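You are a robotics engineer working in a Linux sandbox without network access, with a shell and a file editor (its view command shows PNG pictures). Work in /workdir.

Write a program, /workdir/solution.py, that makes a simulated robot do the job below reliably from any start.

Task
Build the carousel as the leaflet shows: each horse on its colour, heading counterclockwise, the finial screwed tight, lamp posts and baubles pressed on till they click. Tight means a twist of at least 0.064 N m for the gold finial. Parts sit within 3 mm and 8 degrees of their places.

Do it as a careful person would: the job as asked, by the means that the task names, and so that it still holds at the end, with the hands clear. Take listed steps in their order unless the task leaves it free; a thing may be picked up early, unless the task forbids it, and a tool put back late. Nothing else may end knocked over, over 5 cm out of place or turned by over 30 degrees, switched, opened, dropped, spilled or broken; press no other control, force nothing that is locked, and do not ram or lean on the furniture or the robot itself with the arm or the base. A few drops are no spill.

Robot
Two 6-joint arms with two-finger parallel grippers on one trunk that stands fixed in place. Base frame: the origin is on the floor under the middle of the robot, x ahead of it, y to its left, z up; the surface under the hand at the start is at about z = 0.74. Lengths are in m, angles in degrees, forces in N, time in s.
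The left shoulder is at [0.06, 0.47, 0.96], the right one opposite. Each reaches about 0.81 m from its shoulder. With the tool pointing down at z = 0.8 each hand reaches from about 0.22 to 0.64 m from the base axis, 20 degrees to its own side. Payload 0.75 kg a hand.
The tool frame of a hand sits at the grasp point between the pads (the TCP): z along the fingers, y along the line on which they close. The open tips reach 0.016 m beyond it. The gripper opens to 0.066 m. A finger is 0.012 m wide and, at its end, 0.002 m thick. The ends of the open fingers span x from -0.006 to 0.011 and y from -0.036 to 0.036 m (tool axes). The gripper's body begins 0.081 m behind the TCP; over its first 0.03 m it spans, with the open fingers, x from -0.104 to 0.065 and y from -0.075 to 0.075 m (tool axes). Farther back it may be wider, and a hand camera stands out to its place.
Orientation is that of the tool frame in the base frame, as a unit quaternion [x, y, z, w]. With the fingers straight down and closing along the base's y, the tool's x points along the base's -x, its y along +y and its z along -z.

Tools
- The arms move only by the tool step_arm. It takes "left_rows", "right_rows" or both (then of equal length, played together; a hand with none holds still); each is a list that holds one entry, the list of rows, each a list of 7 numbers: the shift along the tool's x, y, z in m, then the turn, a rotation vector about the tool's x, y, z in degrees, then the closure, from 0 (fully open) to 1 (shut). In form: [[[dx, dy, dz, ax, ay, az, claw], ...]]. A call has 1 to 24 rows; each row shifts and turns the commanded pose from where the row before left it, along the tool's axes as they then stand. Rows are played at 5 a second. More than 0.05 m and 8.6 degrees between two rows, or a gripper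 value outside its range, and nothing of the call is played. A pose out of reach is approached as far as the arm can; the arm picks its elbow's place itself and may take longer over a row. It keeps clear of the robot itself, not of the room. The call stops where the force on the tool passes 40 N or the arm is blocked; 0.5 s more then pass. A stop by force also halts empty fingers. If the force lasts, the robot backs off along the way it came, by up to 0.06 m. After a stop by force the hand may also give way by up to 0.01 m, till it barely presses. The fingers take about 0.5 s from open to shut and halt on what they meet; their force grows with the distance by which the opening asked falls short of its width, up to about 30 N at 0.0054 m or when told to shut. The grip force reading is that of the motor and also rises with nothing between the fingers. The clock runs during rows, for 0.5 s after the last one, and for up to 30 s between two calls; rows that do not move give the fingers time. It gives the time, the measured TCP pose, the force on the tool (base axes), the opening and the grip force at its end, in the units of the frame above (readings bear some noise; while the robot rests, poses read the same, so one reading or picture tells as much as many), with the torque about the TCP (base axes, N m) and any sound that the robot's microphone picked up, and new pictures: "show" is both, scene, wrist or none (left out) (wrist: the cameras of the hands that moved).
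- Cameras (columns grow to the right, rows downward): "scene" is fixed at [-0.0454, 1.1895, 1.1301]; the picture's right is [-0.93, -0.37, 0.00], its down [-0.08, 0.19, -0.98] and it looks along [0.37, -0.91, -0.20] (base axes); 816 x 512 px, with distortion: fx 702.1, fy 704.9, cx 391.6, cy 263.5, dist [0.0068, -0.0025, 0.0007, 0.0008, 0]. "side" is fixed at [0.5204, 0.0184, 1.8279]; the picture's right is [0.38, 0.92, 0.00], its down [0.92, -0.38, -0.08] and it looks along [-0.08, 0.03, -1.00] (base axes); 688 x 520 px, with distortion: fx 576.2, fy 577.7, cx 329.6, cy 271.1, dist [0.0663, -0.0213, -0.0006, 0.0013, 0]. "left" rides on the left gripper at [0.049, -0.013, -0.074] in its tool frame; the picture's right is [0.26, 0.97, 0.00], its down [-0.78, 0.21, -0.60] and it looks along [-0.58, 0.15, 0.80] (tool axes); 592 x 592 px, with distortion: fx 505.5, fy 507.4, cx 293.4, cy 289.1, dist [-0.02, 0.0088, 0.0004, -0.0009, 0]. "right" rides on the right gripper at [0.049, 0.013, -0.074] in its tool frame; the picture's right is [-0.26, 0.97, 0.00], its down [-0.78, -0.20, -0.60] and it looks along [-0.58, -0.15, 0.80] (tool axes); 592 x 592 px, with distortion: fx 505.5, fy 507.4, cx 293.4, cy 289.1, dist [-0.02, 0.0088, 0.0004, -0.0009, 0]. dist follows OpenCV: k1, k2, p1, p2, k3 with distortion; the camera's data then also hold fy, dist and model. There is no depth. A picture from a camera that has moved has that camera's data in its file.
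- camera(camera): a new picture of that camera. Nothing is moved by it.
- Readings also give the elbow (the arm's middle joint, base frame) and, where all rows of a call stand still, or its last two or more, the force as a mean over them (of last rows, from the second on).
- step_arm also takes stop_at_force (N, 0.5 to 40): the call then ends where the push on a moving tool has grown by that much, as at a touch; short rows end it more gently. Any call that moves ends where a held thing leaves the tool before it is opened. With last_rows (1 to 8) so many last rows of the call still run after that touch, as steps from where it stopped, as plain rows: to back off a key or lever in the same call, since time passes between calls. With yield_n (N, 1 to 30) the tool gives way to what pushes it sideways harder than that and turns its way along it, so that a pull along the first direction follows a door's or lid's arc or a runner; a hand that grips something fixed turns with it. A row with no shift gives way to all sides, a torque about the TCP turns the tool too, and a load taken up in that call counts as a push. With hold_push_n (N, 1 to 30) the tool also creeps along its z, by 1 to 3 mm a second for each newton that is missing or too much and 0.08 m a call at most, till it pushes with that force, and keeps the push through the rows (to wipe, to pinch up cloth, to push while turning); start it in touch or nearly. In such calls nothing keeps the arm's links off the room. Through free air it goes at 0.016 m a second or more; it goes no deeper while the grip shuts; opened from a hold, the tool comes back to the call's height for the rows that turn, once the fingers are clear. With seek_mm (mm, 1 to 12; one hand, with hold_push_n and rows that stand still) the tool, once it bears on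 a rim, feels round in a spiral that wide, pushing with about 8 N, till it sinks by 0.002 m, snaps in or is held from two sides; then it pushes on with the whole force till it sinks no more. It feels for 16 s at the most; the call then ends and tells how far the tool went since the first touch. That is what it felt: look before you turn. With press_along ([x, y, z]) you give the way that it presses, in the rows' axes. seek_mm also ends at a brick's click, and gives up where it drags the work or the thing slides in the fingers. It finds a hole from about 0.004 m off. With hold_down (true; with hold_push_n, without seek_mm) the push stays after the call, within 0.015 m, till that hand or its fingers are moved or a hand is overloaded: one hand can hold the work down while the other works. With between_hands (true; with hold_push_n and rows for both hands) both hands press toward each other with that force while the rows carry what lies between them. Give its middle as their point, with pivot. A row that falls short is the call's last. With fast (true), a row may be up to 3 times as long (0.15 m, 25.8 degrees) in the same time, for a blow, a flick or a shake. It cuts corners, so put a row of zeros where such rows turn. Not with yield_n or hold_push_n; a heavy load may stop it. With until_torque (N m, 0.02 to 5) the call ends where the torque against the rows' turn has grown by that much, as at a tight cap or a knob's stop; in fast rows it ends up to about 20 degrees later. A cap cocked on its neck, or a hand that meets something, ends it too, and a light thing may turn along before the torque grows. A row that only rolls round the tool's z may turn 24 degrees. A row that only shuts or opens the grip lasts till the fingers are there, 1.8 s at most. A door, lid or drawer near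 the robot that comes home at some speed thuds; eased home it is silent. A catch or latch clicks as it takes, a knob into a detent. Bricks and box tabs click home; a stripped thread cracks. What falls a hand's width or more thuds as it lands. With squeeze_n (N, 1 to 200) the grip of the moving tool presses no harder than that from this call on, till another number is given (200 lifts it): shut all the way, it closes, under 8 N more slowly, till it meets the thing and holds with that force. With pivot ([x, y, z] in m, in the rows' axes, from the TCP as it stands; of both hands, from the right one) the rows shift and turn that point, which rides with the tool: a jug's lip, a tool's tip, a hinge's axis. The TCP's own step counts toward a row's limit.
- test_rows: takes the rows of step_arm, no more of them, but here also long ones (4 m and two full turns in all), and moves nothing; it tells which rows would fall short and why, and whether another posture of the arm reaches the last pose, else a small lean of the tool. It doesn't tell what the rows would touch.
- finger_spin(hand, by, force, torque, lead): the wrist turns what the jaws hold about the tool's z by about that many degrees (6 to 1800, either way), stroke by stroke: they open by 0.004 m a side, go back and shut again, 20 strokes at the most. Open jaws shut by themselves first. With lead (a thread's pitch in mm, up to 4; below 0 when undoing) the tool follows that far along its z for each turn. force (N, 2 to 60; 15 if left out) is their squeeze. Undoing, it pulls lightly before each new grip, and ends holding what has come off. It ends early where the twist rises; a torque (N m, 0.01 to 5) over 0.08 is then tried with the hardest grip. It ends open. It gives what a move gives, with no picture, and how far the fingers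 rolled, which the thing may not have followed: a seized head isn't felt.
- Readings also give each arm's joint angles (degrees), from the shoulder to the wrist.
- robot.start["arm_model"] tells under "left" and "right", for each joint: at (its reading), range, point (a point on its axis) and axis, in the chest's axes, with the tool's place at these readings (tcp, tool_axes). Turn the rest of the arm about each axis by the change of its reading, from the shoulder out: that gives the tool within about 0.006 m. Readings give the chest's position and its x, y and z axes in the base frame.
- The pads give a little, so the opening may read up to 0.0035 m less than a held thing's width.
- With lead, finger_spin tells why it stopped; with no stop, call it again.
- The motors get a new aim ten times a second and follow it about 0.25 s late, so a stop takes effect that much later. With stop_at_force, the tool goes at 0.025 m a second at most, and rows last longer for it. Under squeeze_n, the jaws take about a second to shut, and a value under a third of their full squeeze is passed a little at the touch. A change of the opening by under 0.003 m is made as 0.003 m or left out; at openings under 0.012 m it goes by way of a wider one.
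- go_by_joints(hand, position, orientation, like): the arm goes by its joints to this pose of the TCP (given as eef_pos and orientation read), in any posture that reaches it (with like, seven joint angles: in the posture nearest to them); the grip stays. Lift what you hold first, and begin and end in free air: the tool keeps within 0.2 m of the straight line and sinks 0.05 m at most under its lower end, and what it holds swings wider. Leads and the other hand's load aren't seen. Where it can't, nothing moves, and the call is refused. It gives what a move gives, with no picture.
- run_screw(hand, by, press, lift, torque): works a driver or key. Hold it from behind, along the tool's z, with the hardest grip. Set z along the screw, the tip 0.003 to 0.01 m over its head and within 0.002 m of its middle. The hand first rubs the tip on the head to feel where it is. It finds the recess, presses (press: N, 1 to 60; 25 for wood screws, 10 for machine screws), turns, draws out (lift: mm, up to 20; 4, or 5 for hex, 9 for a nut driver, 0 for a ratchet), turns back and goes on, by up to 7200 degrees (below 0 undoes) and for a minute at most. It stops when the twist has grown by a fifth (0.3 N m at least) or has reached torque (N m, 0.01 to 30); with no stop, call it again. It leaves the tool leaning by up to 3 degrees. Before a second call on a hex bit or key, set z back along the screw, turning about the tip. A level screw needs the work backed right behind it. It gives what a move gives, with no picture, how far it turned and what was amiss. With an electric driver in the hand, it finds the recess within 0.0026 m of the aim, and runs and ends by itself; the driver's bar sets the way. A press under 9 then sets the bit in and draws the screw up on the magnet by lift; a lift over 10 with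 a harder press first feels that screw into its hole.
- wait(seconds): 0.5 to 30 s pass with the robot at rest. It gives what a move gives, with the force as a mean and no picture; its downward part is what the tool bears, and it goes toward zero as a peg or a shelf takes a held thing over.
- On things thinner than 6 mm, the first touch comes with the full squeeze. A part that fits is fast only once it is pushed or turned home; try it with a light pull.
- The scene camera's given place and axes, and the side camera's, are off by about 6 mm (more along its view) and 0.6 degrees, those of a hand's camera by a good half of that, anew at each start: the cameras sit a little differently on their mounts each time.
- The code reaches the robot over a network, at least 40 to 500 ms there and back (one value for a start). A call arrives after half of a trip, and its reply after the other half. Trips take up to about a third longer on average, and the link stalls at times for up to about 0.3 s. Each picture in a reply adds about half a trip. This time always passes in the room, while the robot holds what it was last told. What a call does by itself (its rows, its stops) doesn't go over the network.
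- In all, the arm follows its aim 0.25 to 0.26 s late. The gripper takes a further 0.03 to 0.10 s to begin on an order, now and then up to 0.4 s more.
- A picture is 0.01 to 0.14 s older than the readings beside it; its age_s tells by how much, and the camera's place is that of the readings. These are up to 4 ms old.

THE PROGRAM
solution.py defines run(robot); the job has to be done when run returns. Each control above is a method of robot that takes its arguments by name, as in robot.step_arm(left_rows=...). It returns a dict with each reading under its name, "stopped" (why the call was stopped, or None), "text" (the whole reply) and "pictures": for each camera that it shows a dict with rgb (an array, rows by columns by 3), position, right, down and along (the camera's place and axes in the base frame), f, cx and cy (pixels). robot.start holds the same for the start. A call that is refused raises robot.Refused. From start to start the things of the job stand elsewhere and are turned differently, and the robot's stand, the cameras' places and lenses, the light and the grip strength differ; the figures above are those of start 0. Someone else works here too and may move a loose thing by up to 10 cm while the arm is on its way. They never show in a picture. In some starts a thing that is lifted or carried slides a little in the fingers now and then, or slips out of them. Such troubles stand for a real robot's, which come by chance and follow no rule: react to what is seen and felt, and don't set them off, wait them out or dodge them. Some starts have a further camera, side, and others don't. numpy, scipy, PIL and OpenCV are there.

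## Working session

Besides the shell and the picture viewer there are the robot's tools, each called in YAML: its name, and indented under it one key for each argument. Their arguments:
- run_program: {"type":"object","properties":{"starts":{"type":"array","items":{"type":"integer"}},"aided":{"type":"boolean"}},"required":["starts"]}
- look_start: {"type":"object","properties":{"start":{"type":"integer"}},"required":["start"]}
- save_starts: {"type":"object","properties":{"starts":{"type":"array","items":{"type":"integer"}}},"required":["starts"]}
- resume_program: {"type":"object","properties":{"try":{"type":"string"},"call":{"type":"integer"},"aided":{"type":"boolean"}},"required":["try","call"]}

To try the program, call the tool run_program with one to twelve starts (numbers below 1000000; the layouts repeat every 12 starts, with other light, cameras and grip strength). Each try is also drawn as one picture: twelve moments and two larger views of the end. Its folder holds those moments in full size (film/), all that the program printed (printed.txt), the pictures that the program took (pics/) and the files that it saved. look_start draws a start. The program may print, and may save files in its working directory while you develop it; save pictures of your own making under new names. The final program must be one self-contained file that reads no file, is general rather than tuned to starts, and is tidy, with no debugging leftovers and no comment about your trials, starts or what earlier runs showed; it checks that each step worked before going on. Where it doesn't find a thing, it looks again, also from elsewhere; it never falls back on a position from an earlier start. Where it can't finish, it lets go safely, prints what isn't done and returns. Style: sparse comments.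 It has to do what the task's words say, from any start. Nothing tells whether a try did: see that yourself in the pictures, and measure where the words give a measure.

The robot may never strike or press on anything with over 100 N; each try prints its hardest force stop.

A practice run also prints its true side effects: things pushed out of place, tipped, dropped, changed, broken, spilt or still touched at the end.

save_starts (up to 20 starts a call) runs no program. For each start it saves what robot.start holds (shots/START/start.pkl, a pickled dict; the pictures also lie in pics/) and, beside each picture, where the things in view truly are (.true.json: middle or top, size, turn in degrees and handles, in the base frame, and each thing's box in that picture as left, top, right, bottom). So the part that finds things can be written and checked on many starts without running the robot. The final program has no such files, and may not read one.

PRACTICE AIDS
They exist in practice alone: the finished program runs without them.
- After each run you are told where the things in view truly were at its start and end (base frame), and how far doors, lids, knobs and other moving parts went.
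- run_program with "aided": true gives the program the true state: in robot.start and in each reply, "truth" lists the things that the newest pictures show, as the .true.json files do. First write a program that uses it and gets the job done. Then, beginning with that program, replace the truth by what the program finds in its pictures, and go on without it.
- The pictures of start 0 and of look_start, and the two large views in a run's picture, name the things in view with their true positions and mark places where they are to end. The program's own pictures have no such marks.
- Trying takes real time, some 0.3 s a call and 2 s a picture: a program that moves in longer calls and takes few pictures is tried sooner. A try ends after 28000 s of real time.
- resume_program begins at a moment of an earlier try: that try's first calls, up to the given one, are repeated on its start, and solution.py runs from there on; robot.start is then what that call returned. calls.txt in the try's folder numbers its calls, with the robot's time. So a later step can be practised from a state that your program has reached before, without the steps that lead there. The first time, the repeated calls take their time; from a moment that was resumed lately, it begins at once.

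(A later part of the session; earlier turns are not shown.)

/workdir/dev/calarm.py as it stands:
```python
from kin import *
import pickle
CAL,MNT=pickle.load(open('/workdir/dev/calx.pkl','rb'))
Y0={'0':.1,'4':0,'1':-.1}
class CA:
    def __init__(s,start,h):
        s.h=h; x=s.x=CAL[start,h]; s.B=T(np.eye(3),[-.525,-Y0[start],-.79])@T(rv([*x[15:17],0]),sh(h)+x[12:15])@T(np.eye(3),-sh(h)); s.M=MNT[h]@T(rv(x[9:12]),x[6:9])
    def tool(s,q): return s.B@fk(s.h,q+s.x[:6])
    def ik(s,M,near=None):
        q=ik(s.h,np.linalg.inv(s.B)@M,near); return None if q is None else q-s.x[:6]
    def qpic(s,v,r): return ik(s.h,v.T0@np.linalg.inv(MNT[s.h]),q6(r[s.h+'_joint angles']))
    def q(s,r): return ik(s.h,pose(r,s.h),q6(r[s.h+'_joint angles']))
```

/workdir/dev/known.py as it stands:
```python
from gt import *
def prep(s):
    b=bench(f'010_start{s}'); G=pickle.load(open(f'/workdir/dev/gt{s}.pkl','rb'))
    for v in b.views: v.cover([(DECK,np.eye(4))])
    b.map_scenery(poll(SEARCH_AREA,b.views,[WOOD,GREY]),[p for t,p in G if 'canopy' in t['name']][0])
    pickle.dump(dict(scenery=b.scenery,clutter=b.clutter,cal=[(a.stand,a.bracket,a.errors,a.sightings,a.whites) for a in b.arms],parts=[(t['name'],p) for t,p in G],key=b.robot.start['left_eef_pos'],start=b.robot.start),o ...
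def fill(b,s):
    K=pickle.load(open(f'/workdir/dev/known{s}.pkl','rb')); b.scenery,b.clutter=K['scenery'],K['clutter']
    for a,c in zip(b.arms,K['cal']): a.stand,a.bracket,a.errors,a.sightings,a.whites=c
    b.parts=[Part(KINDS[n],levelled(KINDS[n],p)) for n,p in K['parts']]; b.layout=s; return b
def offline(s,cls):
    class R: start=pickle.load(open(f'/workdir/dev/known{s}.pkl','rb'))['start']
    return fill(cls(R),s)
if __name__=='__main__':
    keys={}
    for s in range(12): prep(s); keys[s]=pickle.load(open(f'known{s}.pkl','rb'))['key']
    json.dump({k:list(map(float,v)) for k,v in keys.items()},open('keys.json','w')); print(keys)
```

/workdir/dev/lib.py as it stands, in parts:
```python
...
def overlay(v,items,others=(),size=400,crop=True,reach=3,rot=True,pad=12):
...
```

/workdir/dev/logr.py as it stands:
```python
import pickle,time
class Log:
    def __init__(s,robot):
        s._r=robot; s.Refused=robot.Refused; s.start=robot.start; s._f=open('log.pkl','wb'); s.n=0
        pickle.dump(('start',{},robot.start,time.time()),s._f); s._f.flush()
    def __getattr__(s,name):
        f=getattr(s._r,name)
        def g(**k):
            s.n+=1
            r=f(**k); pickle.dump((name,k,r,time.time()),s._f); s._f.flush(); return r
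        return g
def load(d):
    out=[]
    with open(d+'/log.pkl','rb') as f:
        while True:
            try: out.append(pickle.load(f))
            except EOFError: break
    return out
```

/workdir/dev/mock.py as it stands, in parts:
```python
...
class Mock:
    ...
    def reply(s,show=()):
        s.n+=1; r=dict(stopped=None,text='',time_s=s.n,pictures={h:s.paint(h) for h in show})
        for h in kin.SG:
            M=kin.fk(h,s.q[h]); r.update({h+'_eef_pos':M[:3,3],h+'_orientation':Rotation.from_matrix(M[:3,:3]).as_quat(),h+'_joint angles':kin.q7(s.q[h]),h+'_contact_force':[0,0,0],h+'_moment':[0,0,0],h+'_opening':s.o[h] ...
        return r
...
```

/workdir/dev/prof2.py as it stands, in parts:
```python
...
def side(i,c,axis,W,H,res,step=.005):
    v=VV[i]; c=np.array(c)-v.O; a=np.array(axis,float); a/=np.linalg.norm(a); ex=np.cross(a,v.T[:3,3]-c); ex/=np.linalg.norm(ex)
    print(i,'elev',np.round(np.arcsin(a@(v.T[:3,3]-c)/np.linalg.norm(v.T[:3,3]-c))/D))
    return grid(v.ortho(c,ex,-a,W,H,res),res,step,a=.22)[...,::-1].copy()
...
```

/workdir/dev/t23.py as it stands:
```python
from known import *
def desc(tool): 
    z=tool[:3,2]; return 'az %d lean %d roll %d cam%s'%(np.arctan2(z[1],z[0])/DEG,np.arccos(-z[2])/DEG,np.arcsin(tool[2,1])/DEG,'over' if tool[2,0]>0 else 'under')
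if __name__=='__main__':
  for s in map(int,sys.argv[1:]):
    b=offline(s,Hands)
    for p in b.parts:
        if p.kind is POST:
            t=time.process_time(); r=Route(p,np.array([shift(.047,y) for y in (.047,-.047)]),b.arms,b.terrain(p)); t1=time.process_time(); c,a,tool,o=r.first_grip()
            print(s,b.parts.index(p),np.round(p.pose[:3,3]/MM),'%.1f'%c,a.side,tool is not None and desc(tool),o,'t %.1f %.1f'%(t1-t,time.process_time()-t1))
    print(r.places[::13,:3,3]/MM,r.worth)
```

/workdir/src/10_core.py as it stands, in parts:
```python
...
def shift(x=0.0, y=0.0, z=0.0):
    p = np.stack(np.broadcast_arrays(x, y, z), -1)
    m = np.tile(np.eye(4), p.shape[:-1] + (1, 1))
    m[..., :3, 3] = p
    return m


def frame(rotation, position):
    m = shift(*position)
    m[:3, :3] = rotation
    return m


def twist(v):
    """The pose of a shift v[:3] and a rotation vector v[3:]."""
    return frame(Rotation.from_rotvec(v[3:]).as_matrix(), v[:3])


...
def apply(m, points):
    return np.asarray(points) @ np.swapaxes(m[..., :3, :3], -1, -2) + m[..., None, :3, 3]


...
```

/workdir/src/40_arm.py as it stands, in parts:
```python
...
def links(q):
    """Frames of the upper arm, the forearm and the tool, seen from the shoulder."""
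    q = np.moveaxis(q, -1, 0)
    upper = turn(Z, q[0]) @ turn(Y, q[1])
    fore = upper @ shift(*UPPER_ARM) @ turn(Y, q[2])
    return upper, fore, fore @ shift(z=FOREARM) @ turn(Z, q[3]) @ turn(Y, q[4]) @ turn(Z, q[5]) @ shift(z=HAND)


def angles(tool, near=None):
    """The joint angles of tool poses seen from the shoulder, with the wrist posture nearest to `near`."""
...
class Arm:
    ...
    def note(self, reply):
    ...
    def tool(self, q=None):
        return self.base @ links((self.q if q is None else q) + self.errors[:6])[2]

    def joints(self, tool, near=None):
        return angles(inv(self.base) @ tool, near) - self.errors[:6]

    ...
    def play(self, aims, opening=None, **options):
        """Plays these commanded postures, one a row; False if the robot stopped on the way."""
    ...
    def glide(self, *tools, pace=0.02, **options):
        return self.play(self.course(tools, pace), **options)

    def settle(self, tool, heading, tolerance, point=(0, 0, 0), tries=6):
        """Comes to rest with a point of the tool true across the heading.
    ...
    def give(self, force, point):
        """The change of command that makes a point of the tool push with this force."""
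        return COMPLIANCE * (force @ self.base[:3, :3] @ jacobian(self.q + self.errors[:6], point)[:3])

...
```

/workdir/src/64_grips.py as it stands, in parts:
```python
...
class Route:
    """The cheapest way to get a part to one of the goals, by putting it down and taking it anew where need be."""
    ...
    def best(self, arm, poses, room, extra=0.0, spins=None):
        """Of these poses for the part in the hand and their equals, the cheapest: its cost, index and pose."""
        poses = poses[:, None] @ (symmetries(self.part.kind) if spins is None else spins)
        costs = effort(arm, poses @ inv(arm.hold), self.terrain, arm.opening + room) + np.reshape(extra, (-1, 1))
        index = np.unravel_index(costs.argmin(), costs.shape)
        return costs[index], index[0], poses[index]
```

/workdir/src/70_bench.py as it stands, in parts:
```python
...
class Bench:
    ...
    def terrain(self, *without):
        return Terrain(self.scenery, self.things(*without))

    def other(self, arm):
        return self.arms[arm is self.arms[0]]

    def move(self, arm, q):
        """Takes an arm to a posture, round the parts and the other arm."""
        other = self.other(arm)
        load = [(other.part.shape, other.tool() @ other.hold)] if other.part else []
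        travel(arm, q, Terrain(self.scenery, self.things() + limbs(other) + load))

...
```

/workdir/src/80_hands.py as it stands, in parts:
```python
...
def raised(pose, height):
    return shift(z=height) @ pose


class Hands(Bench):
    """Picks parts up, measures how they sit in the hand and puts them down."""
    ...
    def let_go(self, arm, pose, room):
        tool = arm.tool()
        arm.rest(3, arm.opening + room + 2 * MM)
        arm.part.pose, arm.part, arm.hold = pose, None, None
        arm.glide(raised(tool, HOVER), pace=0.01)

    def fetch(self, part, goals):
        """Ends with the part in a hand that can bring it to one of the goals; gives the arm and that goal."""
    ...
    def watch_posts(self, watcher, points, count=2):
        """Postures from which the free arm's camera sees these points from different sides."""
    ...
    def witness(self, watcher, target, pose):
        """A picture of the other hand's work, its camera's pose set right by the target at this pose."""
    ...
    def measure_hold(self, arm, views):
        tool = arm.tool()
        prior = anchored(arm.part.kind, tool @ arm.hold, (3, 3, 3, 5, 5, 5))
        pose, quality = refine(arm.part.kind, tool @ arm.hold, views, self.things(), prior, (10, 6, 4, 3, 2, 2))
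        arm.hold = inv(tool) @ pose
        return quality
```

View /workdir/start0/pics/000_side.png

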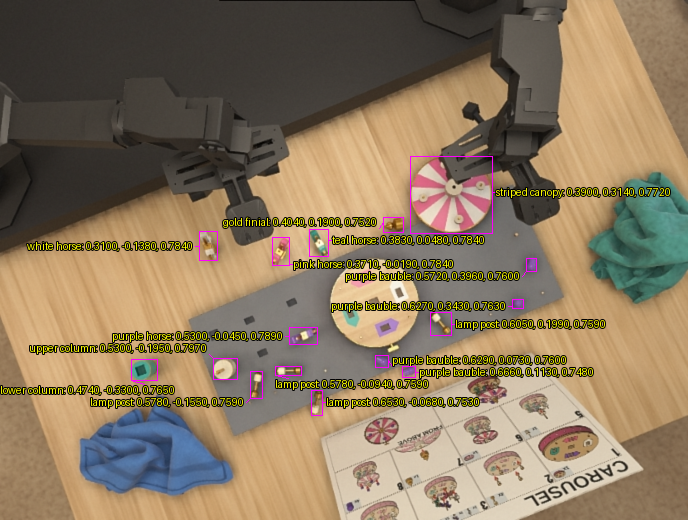

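```bash
cd /workdir && cat > dev/x.py <<'EOF'
from known import *
from logr import Log
Y0={0:.1,2:.1,7:.1,1:-.1,3:-.1,10:-.1,11:-.1}
def which(robot):
    keys=json.load(open('/workdir/dev/keys.json'))
    return int(min(keys,key=lambda k:norm(np.array(keys[k])-robot.start['left_eef_pos'])))
def setup(robot,cls):
    s=which(robot); b=fill(cls(Log(robot)),s); b.O=np.array([.525,Y0.get(s,0),.79]); return b
def truth(b,arm,name,near):
    T=[t for t in arm.reply.get('truth') or [] if t['name']==name]
    if not T: return None
    t=min(T,key=lambda t:norm(np.array(t['centre'])-b.O-near)); return (np.array(t['centre'])-b.O)/MM,t['tilt'],t['yaw']
def st(b,arm,tag):
    r=arm.reply; s='%3d t%.0f %s %s op%.1f g%.0f F%s'%(b.robot.n,r['time_s'],tag,arm.side[0],arm.opening/MM,r[arm.side+'_grip_force'],np.round(arm.wrench[:3],0))
    if arm.part:
        p=arm.tool()@arm.hold; s+=' part %s tilt %s'%(np.round(p[:3,3]/MM,1),np.round(p[:2,2]/DEG,1))
    else: s+=' tool %s'%np.round(arm.tool()[:3,3]/MM,1)
    if r['stopped']: s+=' STOP '+str(r['stopped'])
    extra=[k for k in r if not k.startswith(('left','right','chest')) and k not in('time_s','stopped','text','pictures','truth')]
    if extra: s+=' '+str({k:r[k] for k in extra})
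    print(s)
def desc(tool): 
    z=tool[:3,2]; return 'az %d lean %d roll %d cam%s'%(np.arctan2(z[1],z[0])/DEG,np.arccos(-z[2])/DEG,np.arcsin(tool[2,1])/DEG,'over' if tool[2,0]>0 else 'under')
EOF
cd dev && export OMP_NUM_THREADS=1 OPENBLAS_NUM_THREADS=1 && python3 t23.py 0 4 | head -30; python3 -c "
from logr import load
L=load('/workdir/runs/010_start0'); r=L[3][2]; print(r['text']); print(r['truth'][:2])"
```

```text
0 1 [ 111. -156.  -29.] inf left az 145 lean 112 roll 0 camover 0.024399999999999998 t 1.1 0.1
0 2 [  61. -172.  -31.] 3.9 right az 69 lean 15 roll 0 camunder 0.024399999999999998 t 0.9 0.0
0 3 [102. 106. -31.] 2.6 left az 16 lean 15 roll 0 camover 0.0204 t 0.8 0.0
0 4 [  72. -269.  -32.] 0.8 right az -33 lean 27 roll 0 camover 0.024399999999999998 t 0.9 0.0
[[-237.   -53.   -50. ]
 [-228.  -147.5  -50. ]
 [-282.   -98.   -50. ]] [5.03 6.24 3.86 3.24 3.24 3.24 3.34 3.44 3.35 3.52 3.86 3.79 6.24 5.03 6.24 5.01 6.24 3.86 3.39 3.34 3.44 3.4  6.24 6.24 6.24 6.24 5.03 4.86 3.59 3.34 3.24 4.18 6.24 6.24 6.24 3.86 3.4  3.4  3.4 ]
4 1 [ 119. -167.  -29.] 5.7 right az 39 lean 25 roll -23 camunder 0.023687596514400982 t 0.9 0.2
4 2 [108. -46. -31.] 2.5 right az 68 lean 36 roll 0 camunder 0.024399999999999998 t 0.9 0.0
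4 3 [  93. -227.  -31.] 4.2 right az 10 lean 29 roll 0 camunder 0.024399999999999998 t 0.9 0.0
4 4 [  92. -279.  -31.] 2.4 right az 72 lean 28 roll -7 camunder 0.024399999999999998 t 0.9 0.0
[[-181.5   85.   -50. ]
 [-262.5  -30.5  -50. ]
 [-277.5    4.   -50. ]] [5.1  3.59 3.44 3.34 3.24 3.24 3.24 3.24 3.24 3.44 3.59 3.34 3.86 5.1  3.86 4.32 3.24 3.24 3.59 4.59 6.24 3.86 3.24 3.24 6.24 6.24 5.1  3.59 3.24 3.24 3.24 4.21 6.24 6.24 6.24 3.86 3.24 3.59 6.24]
time_s: 5.8
left_eef_pos: [0.4919, -0.0188, 0.9855]
left_orientation: [-0.672, 0.674, -0.296, -0.08]
left_contact_force: [-10.0, 10.5, -2.3]
left_mean force: [-10.02, 10.9, -2.48]
left_moment: [0.15, 0.0, -0.09]
left_opening: 0.066
left_grip_force: 0.0
left_joint angles: [46.0, 40.0, 0.0, 50.7, 10.2, 54.8, 132.5]
left_elbow: [0.2259, 0.2979, 1.151]
right_eef_pos: [0.3369, -0.4697, 1.0512]
right_orientation: [-0.001, 1.0, 0.002, 0.021]
right_contact_force: [6.5, 1.4, 2.4]
right_mean force: [6.03, 1.14, 2.88]
right_moment: [0.01, 0.08, -0.11]
right_opening: 0.066
right_grip_force: 0.1
right_joint angles: [-0.1, -17.1, 0.0, 109.6, 0.2, 85.1, -0.3]
right_elbow: [0.0291, -0.4701, 1.2638]
left joints allow a turn about the tool's z of: [300.0, -40.0]
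chest position: [-0.0, 0.0001, 0.96]
chest axes: [[1.0, 0.0, 0.0], [0.0, 1.0, 0.0], [0.0, 0.0, 1.0]]
[{'name': 'pink horse', 'centre': [0.371, -0.019, 0.784], 'size': [0.043, 0.013, 0.088], 'yaw': 127.0, 'tilt': 0, 'foot_top_z': [0.74, 0.828]}, {'name': 'teal horse', 'centre': [0.383, 0.048, 0.784], 'size': [0.043, 0.013, 0.088], 'yaw': -172.0, 'tilt': 0, 'foot_top_z': [0.74, 0.828]}]
```

```bash
cd /workdir && cat > solution.py <<'EOF'
import sys; sys.path.insert(0,'/workdir/dev')
from x import *
def run(robot):
    b=setup(robot,Hands); s=b.layout
    part=b.parts[{0:4,4:2}[s]]; goals=np.array([shift(.047,y) for y in (.047,-.047)])
    arm,goal=b.fetch(part,goals); st(b,arm,'fetched'); print(goal[:3,3],desc(goal@inv(arm.hold)))
    w=b.other(arm)
    b.move(arm,arm.joints(raised(goal,HOVER)@inv(arm.hold))); st(b,arm,'hover')
    arm.glide(raised(goal,.012)@inv(arm.hold)); st(b,arm,'low')
    views=[]
    for q in b.watch_posts(w,apply(goal,[(0,0,.004),(0,0,.014),(0,0,.025)])):
        b.move(w,q); views.append(b.witness(w,DECK,np.eye(4))); print('met',views[-1].met,truth(b,w,'lamp post',goal[:3,3]))
    print('q',b.measure_hold(arm,views)); st(b,arm,'measured'); print(apply(arm.tool()@arm.hold,[(0,0,.023)])/MM)
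    cv2.imwrite('o1.png',np.hstack([overlay(v,[(part.shape,arm.tool()@arm.hold)],size=500,pad=60) for v in views]))
    goal=b_goal=Route.best(type('R',(),dict(part=part,terrain=b.terrain()))(),arm,goal[None],RELEASE_ROOM)[2]
    print(arm.settle(raised(goal,.007)@inv(arm.hold),DOWN,.3*MM,arm.hold[:3,3])); st(b,arm,'settled')
    v=b.witness(w,DECK,np.eye(4)); ims=[overlay(v,[(part.shape,arm.tool()@arm.hold)],size=400,pad=60)]
    for z in (4,1,-2,-5):
        arm.glide(raised(goal,z*MM)@inv(arm.hold),pace=1.5*MM); st(b,arm,'down %d'%z)
    v=b.witness(w,DECK,np.eye(4)); ims.append(overlay(v,[(part.shape,arm.tool()@arm.hold)],size=400,pad=60))
    a0=arm.aim
    for F in (4,8,12,16,20,25):
        arm.play([a0+arm.give(F*DOWN,arm.hold[:3,3])]*2); st(b,arm,'press %d'%F)
        if 'click' in arm.reply['text']: print(arm.reply['text'][:300]); break
    v=b.witness(w,DECK,np.eye(4)); ims.append(overlay(v,[(part.shape,arm.tool()@arm.hold)],size=400,pad=60))
    arm.play([a0,a0]); st(b,arm,'relaxed')
    b.let_go(arm,goal,RELEASE_ROOM); st(b,arm,'left')
    v=b.witness(w,DECK,np.eye(4)); ims.append(overlay(v,[(part.shape,goal)],size=400,pad=60)); print(truth(b,w,'lamp post',goal[:3,3]))
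    cv2.imwrite('o2.png',np.hstack(ims))
EOF
```

```text
(no output)
```

run_program:
  starts: [0,4]
  aided: true

```text
start 0: the program ran to its end; ended at 64 s after 45 calls; force stops 1, the hardest at 40 N; side effects: lamp post is still touched; picture: runs/011_start0/film.png
truly, at the start (base frame, m): pink horse middle [0.371, -0.019, 0.784], turned 127.0 degrees; teal horse middle [0.383, 0.048, 0.784], turned -172.0 degrees; purple horse middle [0.53, -0.045, 0.789], turned -90.0 degrees; white horse middle [0.31, -0.138, 0.784], turned 173.0 degrees; lower column middle [0.474, -0.33, 0.765], turned -93.0 degrees; upper column middle [0.53, -0.195, 0.797], turned -90.0 degrees; striped canopy middle [0.39, 0.314, 0.772], turned -11.0 degrees; lamp post middle [0.653, -0.068, 0.753], turned -6.0 degrees; lamp post middle [0.578, -0.094, 0.759], turned -20.0 degrees; lamp post middle [0.605, 0.199, 0.759], turned -74.0 degrees; lamp post middle [0.578, -0.155, 0.759], turned 57.0 degrees; gold finial middle [0.404, 0.19, 0.752], turned 78.0 degrees; purple bauble middle [0.572, 0.396, 0.76], turned 142.0 degrees; purple bauble middle [0.627, 0.343, 0.763], turned -90.0 degrees; purple bauble middle [0.629, 0.073, 0.76], turned -143.0 degrees; purple bauble middle [0.666, 0.113, 0.748], turned -91.0 degrees
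truly, at the end (base frame, m): pink horse middle [0.371, -0.019, 0.784], turned 127.0 degrees; teal horse middle [0.383, 0.048, 0.784], turned -172.0 degrees; purple horse middle [0.53, -0.044, 0.789], turned -90.0 degrees; white horse middle [0.31, -0.138, 0.784], turned 173.0 degrees; lower column middle [0.474, -0.33, 0.765], turned -93.0 degrees; upper column middle [0.53, -0.195, 0.797], turned -90.0 degrees; striped canopy middle [0.39, 0.314, 0.772], turned -11.0 degrees; lamp post middle [0.654, -0.068, 0.753], turned -2.0 degrees; lamp post middle [0.578, -0.094, 0.759], turned -20.0 degrees; lamp post middle [0.605, 0.199, 0.759], turned -74.0 degrees; lamp post middle [0.571, 0.052, 0.813], turned -145.0 degrees; gold finial middle [0.404, 0.19, 0.752], turned 78.0 degrees; purple bauble middle [0.572, 0.396, 0.76], turned 142.0 degrees; purple bauble middle [0.627, 0.343, 0.763], turned -90.0 degrees; purple bauble middle [0.629, 0.073, 0.76], turned -143.0 degrees; purple bauble middle [0.666, 0.113, 0.748], turned -91.0 degrees
 11 t18 fetched r op12.6 g30 F[ 1.  1. -4.] part [  73.  -267.9   24.9] tilt [-48.   31.3]
[ 0.05 -0.05  0.  ] az 22 lean 61 roll 0 camunder
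 15 t23 hover r op12.6 g30 F[2. 3. 3.] part [ 46.9 -46.7  35.5] tilt [-0.  -0.2]
 16 t24 low r op12.6 g30 F[-5. -8.  5.] part [ 47.5 -46.7  13.7] tilt [-0.1 -0.3]
met 0.8534050339362697 (array([ 48., -46.,  37.]), 1, -143.0)
met 0.8320678821617851 (array([ 48., -46.,  37.]), 1, -143.0)
q 0.7075066848000071
 22 t24 measured r op12.6 g30 F[-5. -8.  5.] part [ 47.1 -45.7  13.9] tilt [1.9 0.4]
[[ 47.88 -45.57  36.92]]
False
 28 t42 settled r op12.6 g30 F[-5. -5.  3.] part [ 48.5 -47.    8.2] tilt [-0.2 -0.2]
 30 t44 down 4 r op12.6 g30 F[-3. -5.  3.] part [ 48.8 -47.6   7. ] tilt [-0.1 -0.4]
 31 t46 down 1 r op12.6 g30 F[-6. -9.  7.] part [ 48.9 -47.9   6.2] tilt [-0.2 -0.2]
 32 t48 down -2 r op12.6 g30 F[-6. -8.  8.] part [ 49.2 -45.3   5.9] tilt [-0.4 -0.5]
 33 t50 down -5 r op12.6 g30 F[-1. -1.  7.] part [ 49.3 -45.    4.7] tilt [-0.8 -0.4]
 35 t52 press 4 r op12.6 g30 F[ 1. -0. 11.] part [ 48.5 -45.4   0.9] tilt [-0.4 -0.2]
 36 t53 press 8 r op12.6 g31 F[ 4.  4. 17.] part [ 48.3 -45.1  -0.6] tilt [-0.8  0.1] {'heard': 'snap'}
 37 t54 press 12 r op11.7 g30 F[ 7.  8. 19.] part [ 45.7 -46.7  -6.9] tilt [-0.3  0.6]
 38 t55 press 16 r op3.9 g30 F[-6. -8. 28.] part [ 42.1 -49.  -19.3] tilt [0.5 1.8]
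 39 t56 press 20 r op3.9 g30 F[-7. -8. 37.] part [ 42.4 -48.7 -19.7] tilt [0.3 1.7]
 40 t58 press 25 r op3.9 g30 F[-6. -7.  3.] part [ 42.2 -49.1 -18.3] tilt [0.2 1.7] STOP stopped in row 2 (right hand): the force on the tool passed its limit at 40 N (the readings are from after the stop); the commanded pose is now the measured one {'stops so far': '1, the hardest at 40 N', 'stopped in row 2 (right hand)': 'the force on the tool passed its limit at 40 N (the readings are from after the stop); the commanded pose is now the measured one'}
 42 t60 relaxed r op3.9 g30 F[1. 5. 0.] part [ 42.2 -48.6 -18.3] tilt [0.7 1. ] {'stops so far': '1, the hardest at 40 N'}
 44 t63 left r op11.1 g1 F[ 12.  16. -16.] tool [ 29.8 -58.9  34.2] {'stops so far': '1, the hardest at 40 N'}
(array([ 46., -48.,  23.]), 0, -145.0)

start 4: the program ran to its end; ended at 64 s after 46 calls; force stops 0; side effects: lamp post is still touched; picture: runs/011_start4/film.png
truly, at the start (base frame, m): pink horse middle [0.403, -0.268, 0.784], turned 68.0 degrees; teal horse middle [0.465, -0.145, 0.789], turned -90.0 degrees; purple horse middle [0.53, -0.145, 0.789], turned -90.0 degrees; white horse middle [0.53, -0.23, 0.789], turned -90.0 degrees; lower column middle [0.329, -0.373, 0.765], turned -146.0 degrees; upper column middle [0.341, -0.063, 0.792], turned 151.0 degrees; striped canopy middle [0.51, 0.18, 0.775], turned -90.0 degrees; lamp post middle [0.656, -0.185, 0.753], turned -60.0 degrees; lamp post middle [0.625, -0.068, 0.759], turned -22.0 degrees; lamp post middle [0.64, -0.222, 0.759], turned -74.0 degrees; lamp post middle [0.615, -0.302, 0.759], turned -3.0 degrees; gold finial middle [0.475, 0.308, 0.764], turned -32.0 degrees; purple bauble middle [0.611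, 0.281, 0.76], turned 17.0 degrees; purple bauble middle [0.564, 0.297, 0.76], turned 66.0 degrees; purple bauble middle [0.682, 0.232, 0.748], turned 82.0 degrees; purple bauble middle [0.637, 0.094, 0.76], turned -37.0 degrees
truly, at the end (base frame, m): pink horse middle [0.403, -0.268, 0.784], turned 68.0 degrees; teal horse middle [0.465, -0.145, 0.789], turned -90.0 degrees; purple horse middle [0.53, -0.145, 0.789], turned -90.0 degrees; white horse middle [0.53, -0.23, 0.789], turned -90.0 degrees; lower column middle [0.329, -0.373, 0.765], turned -146.0 degrees; upper column middle [0.341, -0.063, 0.792], turned 151.0 degrees; striped canopy middle [0.51, 0.18, 0.775], turned -90.0 degrees; lamp post middle [0.655, -0.185, 0.753], turned -77.0 degrees; lamp post middle [0.569, -0.047, 0.82], turned 168.0 degrees; lamp post middle [0.64, -0.222, 0.759], turned -74.0 degrees; lamp post middle [0.615, -0.302, 0.759], turned -3.0 degrees; gold finial middle [0.475, 0.308, 0.764], turned -32.0 degrees; purple bauble middle [0.611, 0.281, 0.76], turned 17.0 degrees; purple bauble middle [0.564, 0.297, 0.76], turned 66.0 degrees; purple bauble middle [0.682, 0.232, 0.748], turned 82.0 degrees; purple bauble middle [0.637, 0.094, 0.76], turned -37.0 degrees
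 11 t17 fetched r op12.5 g33 F[11.  6. -4.] part [106.8 -46.6  20.9] tilt [-20.7 -53.4]
[ 0.05 -0.05  0.  ] az 0 lean 54 roll 0 camover
 16 t23 hover r op12.5 g33 F[-2. -0.  3.] part [ 46.7 -46.1  36.2] tilt [-0.1 -0.1]
 17 t24 low r op12.5 g33 F[-1.  0.  2.] part [ 46.7 -46.2  11.2] tilt [-0.  -0.1]
met 0.8547482211868397 (array([ 48., -46.,  33.]), 1, 169.0)
met 0.8485326459928955 (array([ 48., -46.,  33.]), 1, 169.0)
q 0.7842211358782252
 23 t24 measured r op12.5 g33 F[-1.  0.  2.] part [ 47.6 -46.5   9.6] tilt [0.6 0.1]
[[ 47.81 -46.45  32.57]]
False
 29 t42 settled r op12.5 g33 F[-3. -4.  1.] part [ 46.7 -46.2   6.8] tilt [ 0.  -0.1]
 31 t44 down 4 r op12.5 g33 F[-6. -8.  3.] part [ 48.7 -48.8   5.4] tilt [-0.5  0.2]
 32 t46 down 1 r op12.5 g33 F[2. 3. 6.] part [ 48.8 -47.    4.6] tilt [-0.7  0.1]
 33 t48 down -2 r op12.5 g33 F[-2. -2.  7.] part [ 49.2 -46.9   4.6] tilt [-0.8  0.3]
 34 t50 down -5 r op12.5 g33 F[-4. -5.  8.] part [ 49.4 -46.9   3.9] tilt [-0.9 -0.1]
 36 t52 press 4 r op12.5 g33 F[-1.  1. 13.] part [ 48.7 -46.9  -0.8] tilt [-0.8  0. ] {'heard': 'snap'}
 37 t53 press 8 r op12.5 g33 F[-6. -8. 21.] part [ 48.8 -46.8  -1.1] tilt [-0.8  0.2]
 38 t54 press 12 r op12.5 g33 F[-5. -3. 28.] part [ 49.4 -46.8  -1.6] tilt [-1.1  0.3]
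 39 t55 press 16 r op12.5 g33 F[-2. -2. 34.] part [ 49.3 -46.7  -2. ] tilt [-1.1  0.4]
 40 t56 press 20 r op3.8 g33 F[-0.  0. 30.] part [ 43.1 -48.1 -22.7] tilt [0.5 1.6]
 41 t57 press 25 r op3.8 g33 F[-0. -2. 37.] part [ 42.9 -48.2 -23.7] tilt [0.5 1.8]
 43 t60 relaxed r op3.8 g33 F[ 7.  8. -6.] part [ 41.8 -49.1 -22.1] tilt [1.1 0.9]
 45 t63 left r op11.0 g1 F[  8.  12. -13.] tool [ 23.6 -48.7  37.1]
(array([ 44., -47.,  30.]), 3, 168.0)
```

```bash
cd /workdir
rm -f v/m.png; python3 -c "
import cv2,numpy as np
a=[cv2.imread(f'runs/011_start{s}/o2.png') for s in (0,4)]; b=np.hstack([cv2.resize(cv2.imread(f'runs/011_start{s}/o1.png'),(800,400)) for s in (0,4)])
cv2.imwrite('v/m.png',np.vstack([b]+a))"; cat runs/011_start0/calls.txt | cut -c1-150 | head -50
```

```text
1 2.5 s go_by_joints
2 3.6 s step_arm
3 6.6 s go_by_joints
4 7.4 s step_arm
5 9.1 s step_arm
6 10.6 s step_arm
7 12.1 s step_arm
8 13.5 s step_arm
9 15.4 s step_arm
10 16.8 s step_arm
11 17.7 s step_arm
12 18.9 s go_by_joints
13 21.0 s go_by_joints
14 23.1 s go_by_joints
15 24.2 s step_arm
16 26.0 s go_by_joints
17 26.9 s step_arm
18 28.3 s go_by_joints
19 31.0 s go_by_joints
20 32.0 s go_by_joints
21 32.8 s step_arm
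22 34.7 s step_arm
23 36.1 s step_arm
24 37.6 s step_arm
25 39.0 s step_arm
26 40.5 s step_arm
27 42.0 s step_arm
28 42.8 s step_arm
29 44.3 s step_arm
30 46.0 s step_arm
31 47.8 s step_arm
32 50.1 s step_arm
33 50.9 s step_arm
34 52.2 s step_arm
35 53.3 s step_arm
36 54.4 s step_arm
37 55.4 s step_arm
38 56.5 s step_arm
39 57.5 s step_arm
40 58.4 s step_arm
41 59.7 s step_arm
42 62.0 s step_arm
43 63.4 s step_arm
44 64.3 s step_arm
```

View /workdir/v/m.png

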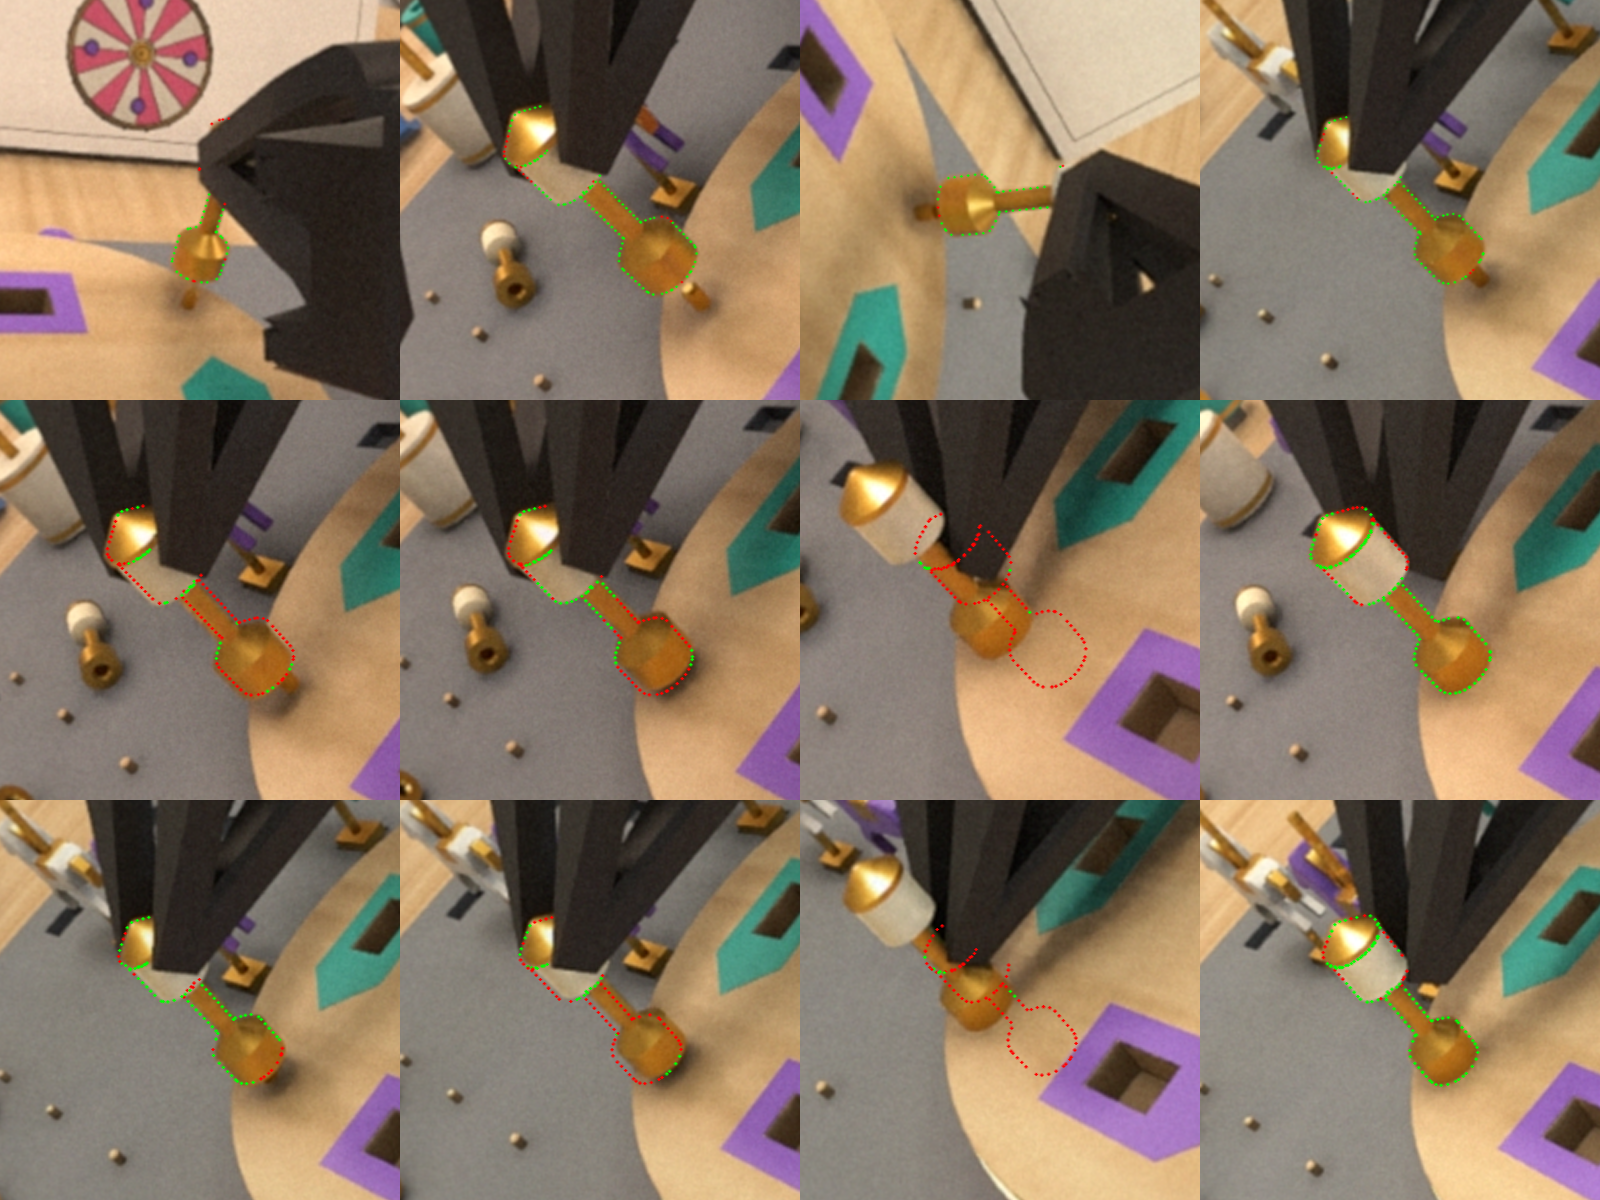

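```bash
cd /workdir && cat > dev/rl.py <<'EOF'
from x import *
def trace(run,side,s=None):
    """commanded and measured joints for each call of an arm"""
    L=load('/workdir/runs/'+run); s=int(run.split('start')[1])%12 if s is None else s
    class R: start=L[0][2]
    b=fill(Hands(R),s); a=b.arms[side=='right']; aim=a.shoulder@links(a.aim)[2]; out=[]; qa=a.aim
    for n,(name,k,r,_) in enumerate(L[1:],1):
        if name=='go_by_joints' and k['hand']==side: aim=frame(Rotation.from_quat(k['orientation']).as_matrix(),k['position']); qa=np.delete(k['like'],2)*DEG*a.signs
        elif side+'_rows' in k:
            for row in k[side+'_rows'][0]: aim=aim@twist(np.r_[row[:3],np.array(row[3:6])*DEG])
        else: continue
        a.note(r); qa=angles(inv(a.shoulder)@aim,qa); out.append((n,name,qa,a.q.copy(),a.tool(),a.wrench.copy(),r))
    return a,out
if __name__=='__main__':
    a,T=trace(sys.argv[1],sys.argv[2]); p=None
    for n,name,qa,q,tool,w,r in T:
        if int(sys.argv[3])<=n<=int(sys.argv[4]): print(n,name[:4],'dcmd',np.round((qa-p[0])/DEG,2),'dq',np.round((q-p[1])/DEG,2),'drag',np.round((qa-q+sag(q))/FRICTION,1),np.round(apply(tool,[PAD_END])[0]/MM,1))
        p=qa,q
    print(q/DEG)
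EOF
cd dev; python3 rl.py 011_start0 right 14 36;  python3 rl.py 011_start4 right 15 37
```

```text
14 go_b dcmd [  5.71   5.67   0.53 -20.32 -19.53  88.8 ] dq [  5.72   5.73   0.68 -20.98 -19.42  89.45] drag [ 1.   1.1  0.6  0.7 -0.1 -0.1] [ 50.5 -45.4  69.3]
15 step dcmd [-0.    2.41 -0.99 -3.99 -0.71  4.53] dq [ 0.01  2.44 -0.37 -3.96 -0.48  4.66] drag [ 1.   1.1 -0.9  0.5 -1.5 -0.6] [ 51.1 -45.5  47.6]
22 step dcmd [-0.34  0.22  2.13 -8.92 -0.2   8.99] dq [ 0.36  0.44  1.75 -8.13 -0.2   8.28] drag [-1.7  0.8 -0.  -4.7 -1.7  1.8] [ 48.9 -45.   41.2]
23 step dcmd [-0.18 -0.14  0.42 -0.56 -0.13  0.23] dq [-0.38 -0.47  1.1  -1.24 -0.62  0.49] drag [-0.9  1.2 -1.6 -0.3  1.   0.9] [ 50.1 -48.4  40.5]
24 step dcmd [ 0.15  0.24 -0.51  0.51  0.37 -0.19] dq [ 0.25  0.39 -0.65  0.58  0.63  0.08] drag [-1.3  1.  -1.3 -0.7 -0.5 -0. ] [ 49.5 -47.1  39.8]
25 step dcmd [-0.03 -0.03 -0.02  0.05 -0.07 -0.17] dq [ 0.03 -0.12 -0.09  0.05 -0.13 -0.28] drag [-1.5  1.1 -1.2 -0.7 -0.1  0.4] [ 49.4 -46.   41.8]
26 step dcmd [-0.04  0.02  0.03  0.03 -0.   -0.03] dq [ 0.03  0.29 -0.11 -0.19  0.22 -0.  ] drag [-1.8  0.8 -0.8  0.7 -1.4  0.3] [ 49.4 -46.6  39.3]
27 step dcmd [-0.06 -0.12  0.08  0.12 -0.11 -0.03] dq [-0.22 -0.22  0.05 -0.23 -0.31  0.37] drag [-1.2  0.9 -0.8  3.1 -0.3 -1. ] [ 51.3 -47.1  42. ]
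29 step dcmd [ 0.55  0.34  0.18 -0.1   0.19  0.35] dq [-0.01  0.15 -0.05 -0.16  0.22  0.59] drag [ 0.9  1.2 -0.2  3.5 -0.4 -1.8] [ 51.7 -47.9  40.8]
30 step dcmd [ 0.03  0.35 -0.18 -0.66 -0.22  0.56] dq [-0.02  0.06  0.01 -0.05 -0.05 -0.18] drag [ 1.1  1.5 -0.7 -0.5 -1.3  0.6] [ 51.7 -48.   39.9]
31 step dcmd [-0.    0.36 -0.22 -0.49 -0.03  0.55] dq [ 0.1   0.45 -0.65 -0.27 -0.02  0.28] drag [ 0.7  1.4  0.3 -2.  -1.4  1.5] [ 51.8 -45.6  39.6]
32 step dcmd [-0.    0.36  0.73 -0.48 -0.02  0.54] dq [-0.01  0.12  0.21 -1.34 -0.2   0.99] drag [ 0.7  1.7  1.6  3.8 -0.5  0. ] [ 51.8 -45.2  38.5]
34 step dcmd [ 0.    1.36  0.69  0.28 -0.06 -0.01] dq [-0.03  0.24  0.06  0.19 -0.21 -0.1 ] drag [0.8 3.  3.1 4.3 0.4 0.3] [ 51.1 -45.5  34.7]
35 step dcmd [ 0.    1.36  0.69  0.27 -0.06 -0.01] dq [ 0.12  0.3  -0.16 -0.6   0.24  0.15] drag [ 0.4  4.2  5.1 10.1 -1.3 -0.2] [ 50.7 -45.   33.1]
36 step dcmd [ 0.    1.36  0.69  0.28 -0.08 -0.  ] dq [ 0.04  0.13  0.58  0.06 -0.19 -0.03] drag [ 0.2  5.7  5.4 11.6 -0.6 -0.1] [ 48.4 -46.3  26.9]
[ 52.76  58.72  58.79 -74.03  26.22  89.02]
15 go_b dcmd [-0.3   9.64 -0.19  0.01  0.21  0.58] dq [ 0.05  7.8   0.1  -0.38  0.09  0.7 ] drag [-0.5  1.1  0.6 -1.  -0.5  0.7] [ 49.4 -45.7  69.2]
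16 step dcmd [-0.21  2.36  0.43 -2.38 -1.23  3.33] dq [-0.04  2.47  0.35 -2.57 -1.36  3.48] drag [-1.1  0.9  0.8  0.3  0.2  0.2] [ 49.5 -45.8  44.2]
23 step dcmd [ 0.72  0.22 -0.13 -1.81 -0.22  2.16] dq [ 0.18  0.19  0.39 -1.57  0.09  1.82] drag [ 1.   1.  -0.5 -1.3 -1.5  1.3] [ 49.1 -45.9  42.9]
24 step dcmd [-0.   -0.02  0.23 -0.05 -0.09  0.09] dq [ 0.01 -0.11  0.53 -0.01 -0.05  0.32] drag [ 1.   1.1 -1.2 -1.6 -1.8  0.5] [ 47.7 -47.4  40.7]
25 step dcmd [-0.01  0.07 -0.22 -0.03 -0.04 -0.17] dq [-0.01  0.28 -0.6   0.13 -0.12 -0.56] drag [ 1.   0.9 -0.3 -2.6 -1.3  1.8] [ 48.9 -45.4  41.2]
26 step dcmd [ 0.   -0.09  0.15 -0.08  0.03  0.17] dq [-0.07 -0.2   0.09  0.25 -0.08 -0.14] drag [ 1.3  1.  -0.1 -4.8 -0.7  2.8] [ 49.1 -45.8  42.4]
27 step dcmd [ 0.04  0.01  0.11 -0.21  0.07  0.24] dq [ 0.17 -0.06  0.44 -0.47  0.25  0.68] drag [ 0.8  1.1 -0.9 -3.1 -1.7  1.4] [ 47.4 -46.6  41.3]
28 step dcmd [-0.05  0.04 -0.11  0.03 -0.05 -0.1 ] dq [-0.12 -0.02  0.02 -0.11 -0.55 -0.14] drag [ 1.   1.1 -1.2 -2.2  1.   1.5] [ 48.2 -45.6  41.4]
30 step dcmd [ 0.01  0.38 -0.14 -0.23  0.47  0.39] dq [ 0.    0.53 -0.43 -0.68  0.9   0.76] drag [ 1.1  1.  -0.6  0.9 -1.4  0.3] [ 50.  -48.1  40.1]
31 step dcmd [ 0.    0.33  0.82 -0.01 -0.47  0.11] dq [ 0.04  0.1   0.09 -0.53 -0.48  0.38] drag [ 0.9  1.3  1.2  4.3 -1.4 -0.6] [ 49.9 -46.3  39.3]
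32 step dcmd [-0.05  0.34 -0.03 -0.3  -0.11  0.4 ] dq [ 0.01  0.09 -0.09 -0.14  0.02 -0.16] drag [ 0.7  1.5  1.3  3.2 -2.1  1.2] [ 50.2 -46.1  39.2]
33 step dcmd [-0.08  0.34 -0.04 -0.3  -0.1   0.74] dq [ 0.    0.06  0.13 -0.44 -0.04  0.96] drag [ 0.4  1.9  0.9  4.2 -2.4  0.5] [ 50.4 -46.3  38.6]
35 step dcmd [ 0.01  1.21  0.59  0.39 -0.06  0.01] dq [ 0.04  0.48 -0.05 -0.2  -0.1   0.29] drag [ 0.3  2.7  2.5  8.1 -2.2 -0.4] [ 49.8 -46.2  33.9]
36 step dcmd [ 0.01  1.21  0.59  0.39 -0.07  0.01] dq [-0.03 -0.03  0.13 -0.15 -0.22 -0.15] drag [ 0.4  4.2  3.5 11.7 -1.4  0.1] [ 49.8 -46.1  33.6]
37 step dcmd [ 0.01  1.21  0.59  0.38 -0.07  0.01] dq [ 0.03  0.19 -0.08 -0.47  0.08  0.28] drag [ 0.3  5.4  5.1 17.4 -2.3 -0.8] [ 50.2 -45.9  33. ]
[ 51.96  51.33  68.61 -63.31  42.19 -82.22]
```

```bash
cd /workdir/dev && cat exp.py | head -50; python3 - <<'EOF'
from rl import *
for run in ('011_start0','011_start4'):
    a,T=trace(run,'right')
    for n,name,qa,q,tool,w,r in T:
        if 22<=n<=30: print(n,np.round(qa/DEG,2),np.delete(r['right_joint angles'],2),np.round(q/DEG,2),r['right_eef_pos'],r['right_contact_force'])
EOF
```

```text
from lib import *
import calarm,kin
from logr import Log
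class EA:
    def __init__(s,robot,h,st):
        s.robot=robot; s.h=h; s.sg=np.array([1,1,1,1,1,1.]); s.sg[[0,3,5]]=kin.SG[h]; c=calarm.CA(st,h); s.sh=shift(*kin.sh(h)); s.base=c.B@s.sh; s.off=c.x[:6]*s.sg; s.mount=c.M; s.c=0
        s.note(robot.start); s.aim=s.q.copy(); s.dir=np.zeros(6)
    def note(s,r):
        s.r=r; j=kin.q6(r[s.h+'_joint angles'])*s.sg; s.q=angles(inv(s.sh)@kin.pose(r,s.h),j); s.F=np.array(r[s.h+'_contact_force']); return r
    def tool(s,q=None): return s.base@links((s.q if q is None else q)+s.off)[2]
    def ik(s,M,near=None): return angles(inv(s.base)@M,near)-s.off
    def goq(s,q):
        M=s.sh@links(q)[2]; s.dir=np.sign(q-s.q)
        r=s.robot.go_by_joints(hand=s.h,position=list(M[:3,3]),orientation=list(Rotation.from_matrix(M[:3,:3]).as_quat()),like=kin.q7(q*s.sg)); s.aim=q.copy(); return s.note(r)
    def go(s,M):
        q=s.ik(M); return s.goq(q-sag(q)+FRICTION*np.sign(q-s.q))
    def play(s,qs,c=None,**k):
        if c is not None: s.c=c
        Q=[s.aim]
        for q in qs:
            v=untwist(inv(links(Q[-1])[2])@links(np.array(q))[2]); n=int(max(norm(v[:3])/.045,norm(v[3:])/(8*DEG)))+1
            Q+=list(np.linspace(Q[-1],q,n+1)[1:])
        P=links(np.array(Q))[2]; rows=[]
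        for a,b in zip(P,P[1:]):
            v=untwist(inv(a)@b); rows.append([*map(float,v[:3]),*map(float,v[3:]/DEG),float(s.c)])
        r=s.robot.step_arm(**{s.h+'_rows':[rows]},**k); s.aim=np.array(qs[-1]); return s.note(r)
    def still(s,n=1,c=None,**k): return s.play([s.aim]*n,c,**k)
    def view(s):
        r=s.still(show='wrist'); v=View(r['pictures'][s.h]); v.pose=s.tool()@s.mount; return v
def which(robot):
    th=robot.start['truth']
    return {-0.045:'0',-0.145:'4',-0.245:'1'}[[t for t in th if t['name']=='purple horse'][0]['centre'][1]]
def toolpose(p,az,lean,roll=0): return frame(kin.tool(az,lean,roll),p)
22 [ 52.22  58.15  56.27 -79.33  25.2   93.96] [ 52.7  59.1  56.7 -78.1  25.5  93. ] [ 52.66  58.99  56.92 -78.44  25.5   93.43] [0.5591, 0.0455, 0.8378] [-8.1, -9.6, 5.0]
23 [ 52.04  58.01  56.68 -79.89  25.06  94.2 ] [ 52.3  58.7  57.8 -79.5  24.9  93.7] [ 52.28  58.52  58.02 -79.68  24.88  93.92] [0.5603, 0.0419, 0.837] [-7.0, -6.8, 5.0]
24 [ 52.19  58.25  56.17 -79.39  25.43  94.  ] [ 52.6  59.   57.2 -78.9  25.5  93.7] [ 52.53  58.91  57.37 -79.1   25.5   94.01] [0.5597, 0.0433, 0.8363] [-6.8, -8.0, 5.2]
25 [ 52.16  58.22  56.15 -79.34  25.36  93.83] [ 52.6  58.9  57.1 -78.8  25.4  93.5] [ 52.56  58.8   57.28 -79.06  25.37  93.73] [0.5596, 0.0444, 0.8383] [-7.4, -10.2, 3.6]
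26 [ 52.12  58.24  56.17 -79.31  25.36  93.8 ] [ 52.6  59.2  56.9 -78.7  25.6  93.2] [ 52.59  59.09  57.18 -79.24  25.59  93.72] [0.5596, 0.0439, 0.8357] [-6.7, -8.8, 5.0]
27 [ 52.06  58.12  56.25 -79.19  25.25  93.77] [ 52.4  59.   57.  -79.2  25.3  93.8] [ 52.38  58.87  57.22 -79.48  25.28  94.09] [0.5614, 0.0433, 0.8384] [-5.0, -5.2, 2.7]
29 [ 52.61  58.46  56.44 -79.29  25.44  94.12] [ 52.4  59.1  57.  -79.1  25.5  94.1] [ 52.37  59.02  57.18 -79.64  25.5   94.68] [0.5618, 0.0425, 0.8371] [-3.1, -5.4, 3.4]
30 [ 52.63  58.81  56.25 -79.95  25.23  94.68] [ 52.4  59.2  57.  -79.4  25.5  94.2] [ 52.35  59.09  57.18 -79.69  25.45  94.5 ] [0.5618, 0.0424, 0.8363] [-6.2, -9.2, 6.9]
23 [ 51.7   50.67  66.8  -66.7   41.27 -78.78] [ 51.4  51.3  67.5 -66.4  41.5 -79.2] [ 51.44  51.28  67.56 -66.35  41.54 -79.18] [0.5536, -0.0454, 0.8376] [-6.8, -8.5, 4.0]
24 [ 51.7   50.65  67.03 -66.75  41.18 -78.69] [ 51.5  51.3  67.9 -66.3  41.6 -78.9] [ 51.45  51.17  68.08 -66.36  41.5  -78.86] [0.5522, -0.0469, 0.8355] [-5.8, -8.1, 3.3]
25 [ 51.69  50.72  66.81 -66.78  41.14 -78.86] [ 51.5  51.5  67.4 -66.3  41.5 -79.4] [ 51.44  51.44  67.48 -66.23  41.38 -79.43] [0.5534, -0.0449, 0.836] [-5.7, -8.8, 3.0]
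26 [ 51.69  50.63  66.96 -66.86  41.18 -78.7 ] [ 51.4  51.4  67.4 -66.1  41.4 -79.5] [ 51.36  51.24  67.57 -65.98  41.3  -79.57] [0.5536, -0.0453, 0.8372] [-5.9, -8.4, 3.0]
27 [ 51.73  50.64  67.06 -67.07  41.25 -78.46] [ 51.5  51.3  67.9 -66.6  41.6 -78.9] [ 51.53  51.18  68.01 -66.45  41.55 -78.89] [0.5519, -0.0461, 0.836] [-6.6, -8.2, 3.1]
28 [ 51.68  50.69  66.95 -67.04  41.2  -78.57] [ 51.4  51.3  67.9 -66.7  41.  -78.9] [ 51.42  51.16  68.03 -66.56  41.   -79.03] [0.5527, -0.0452, 0.8362] [-2.9, -4.2, 1.4]
30 [ 51.7   51.07  66.81 -67.26  41.67 -78.18] [ 51.4  51.8  67.5 -67.3  41.9 -78.3] [ 51.42  51.69  67.6  -67.23  41.91 -78.27] [0.5544, -0.0475, 0.8345] [-6.0, -8.3, 3.0]
```

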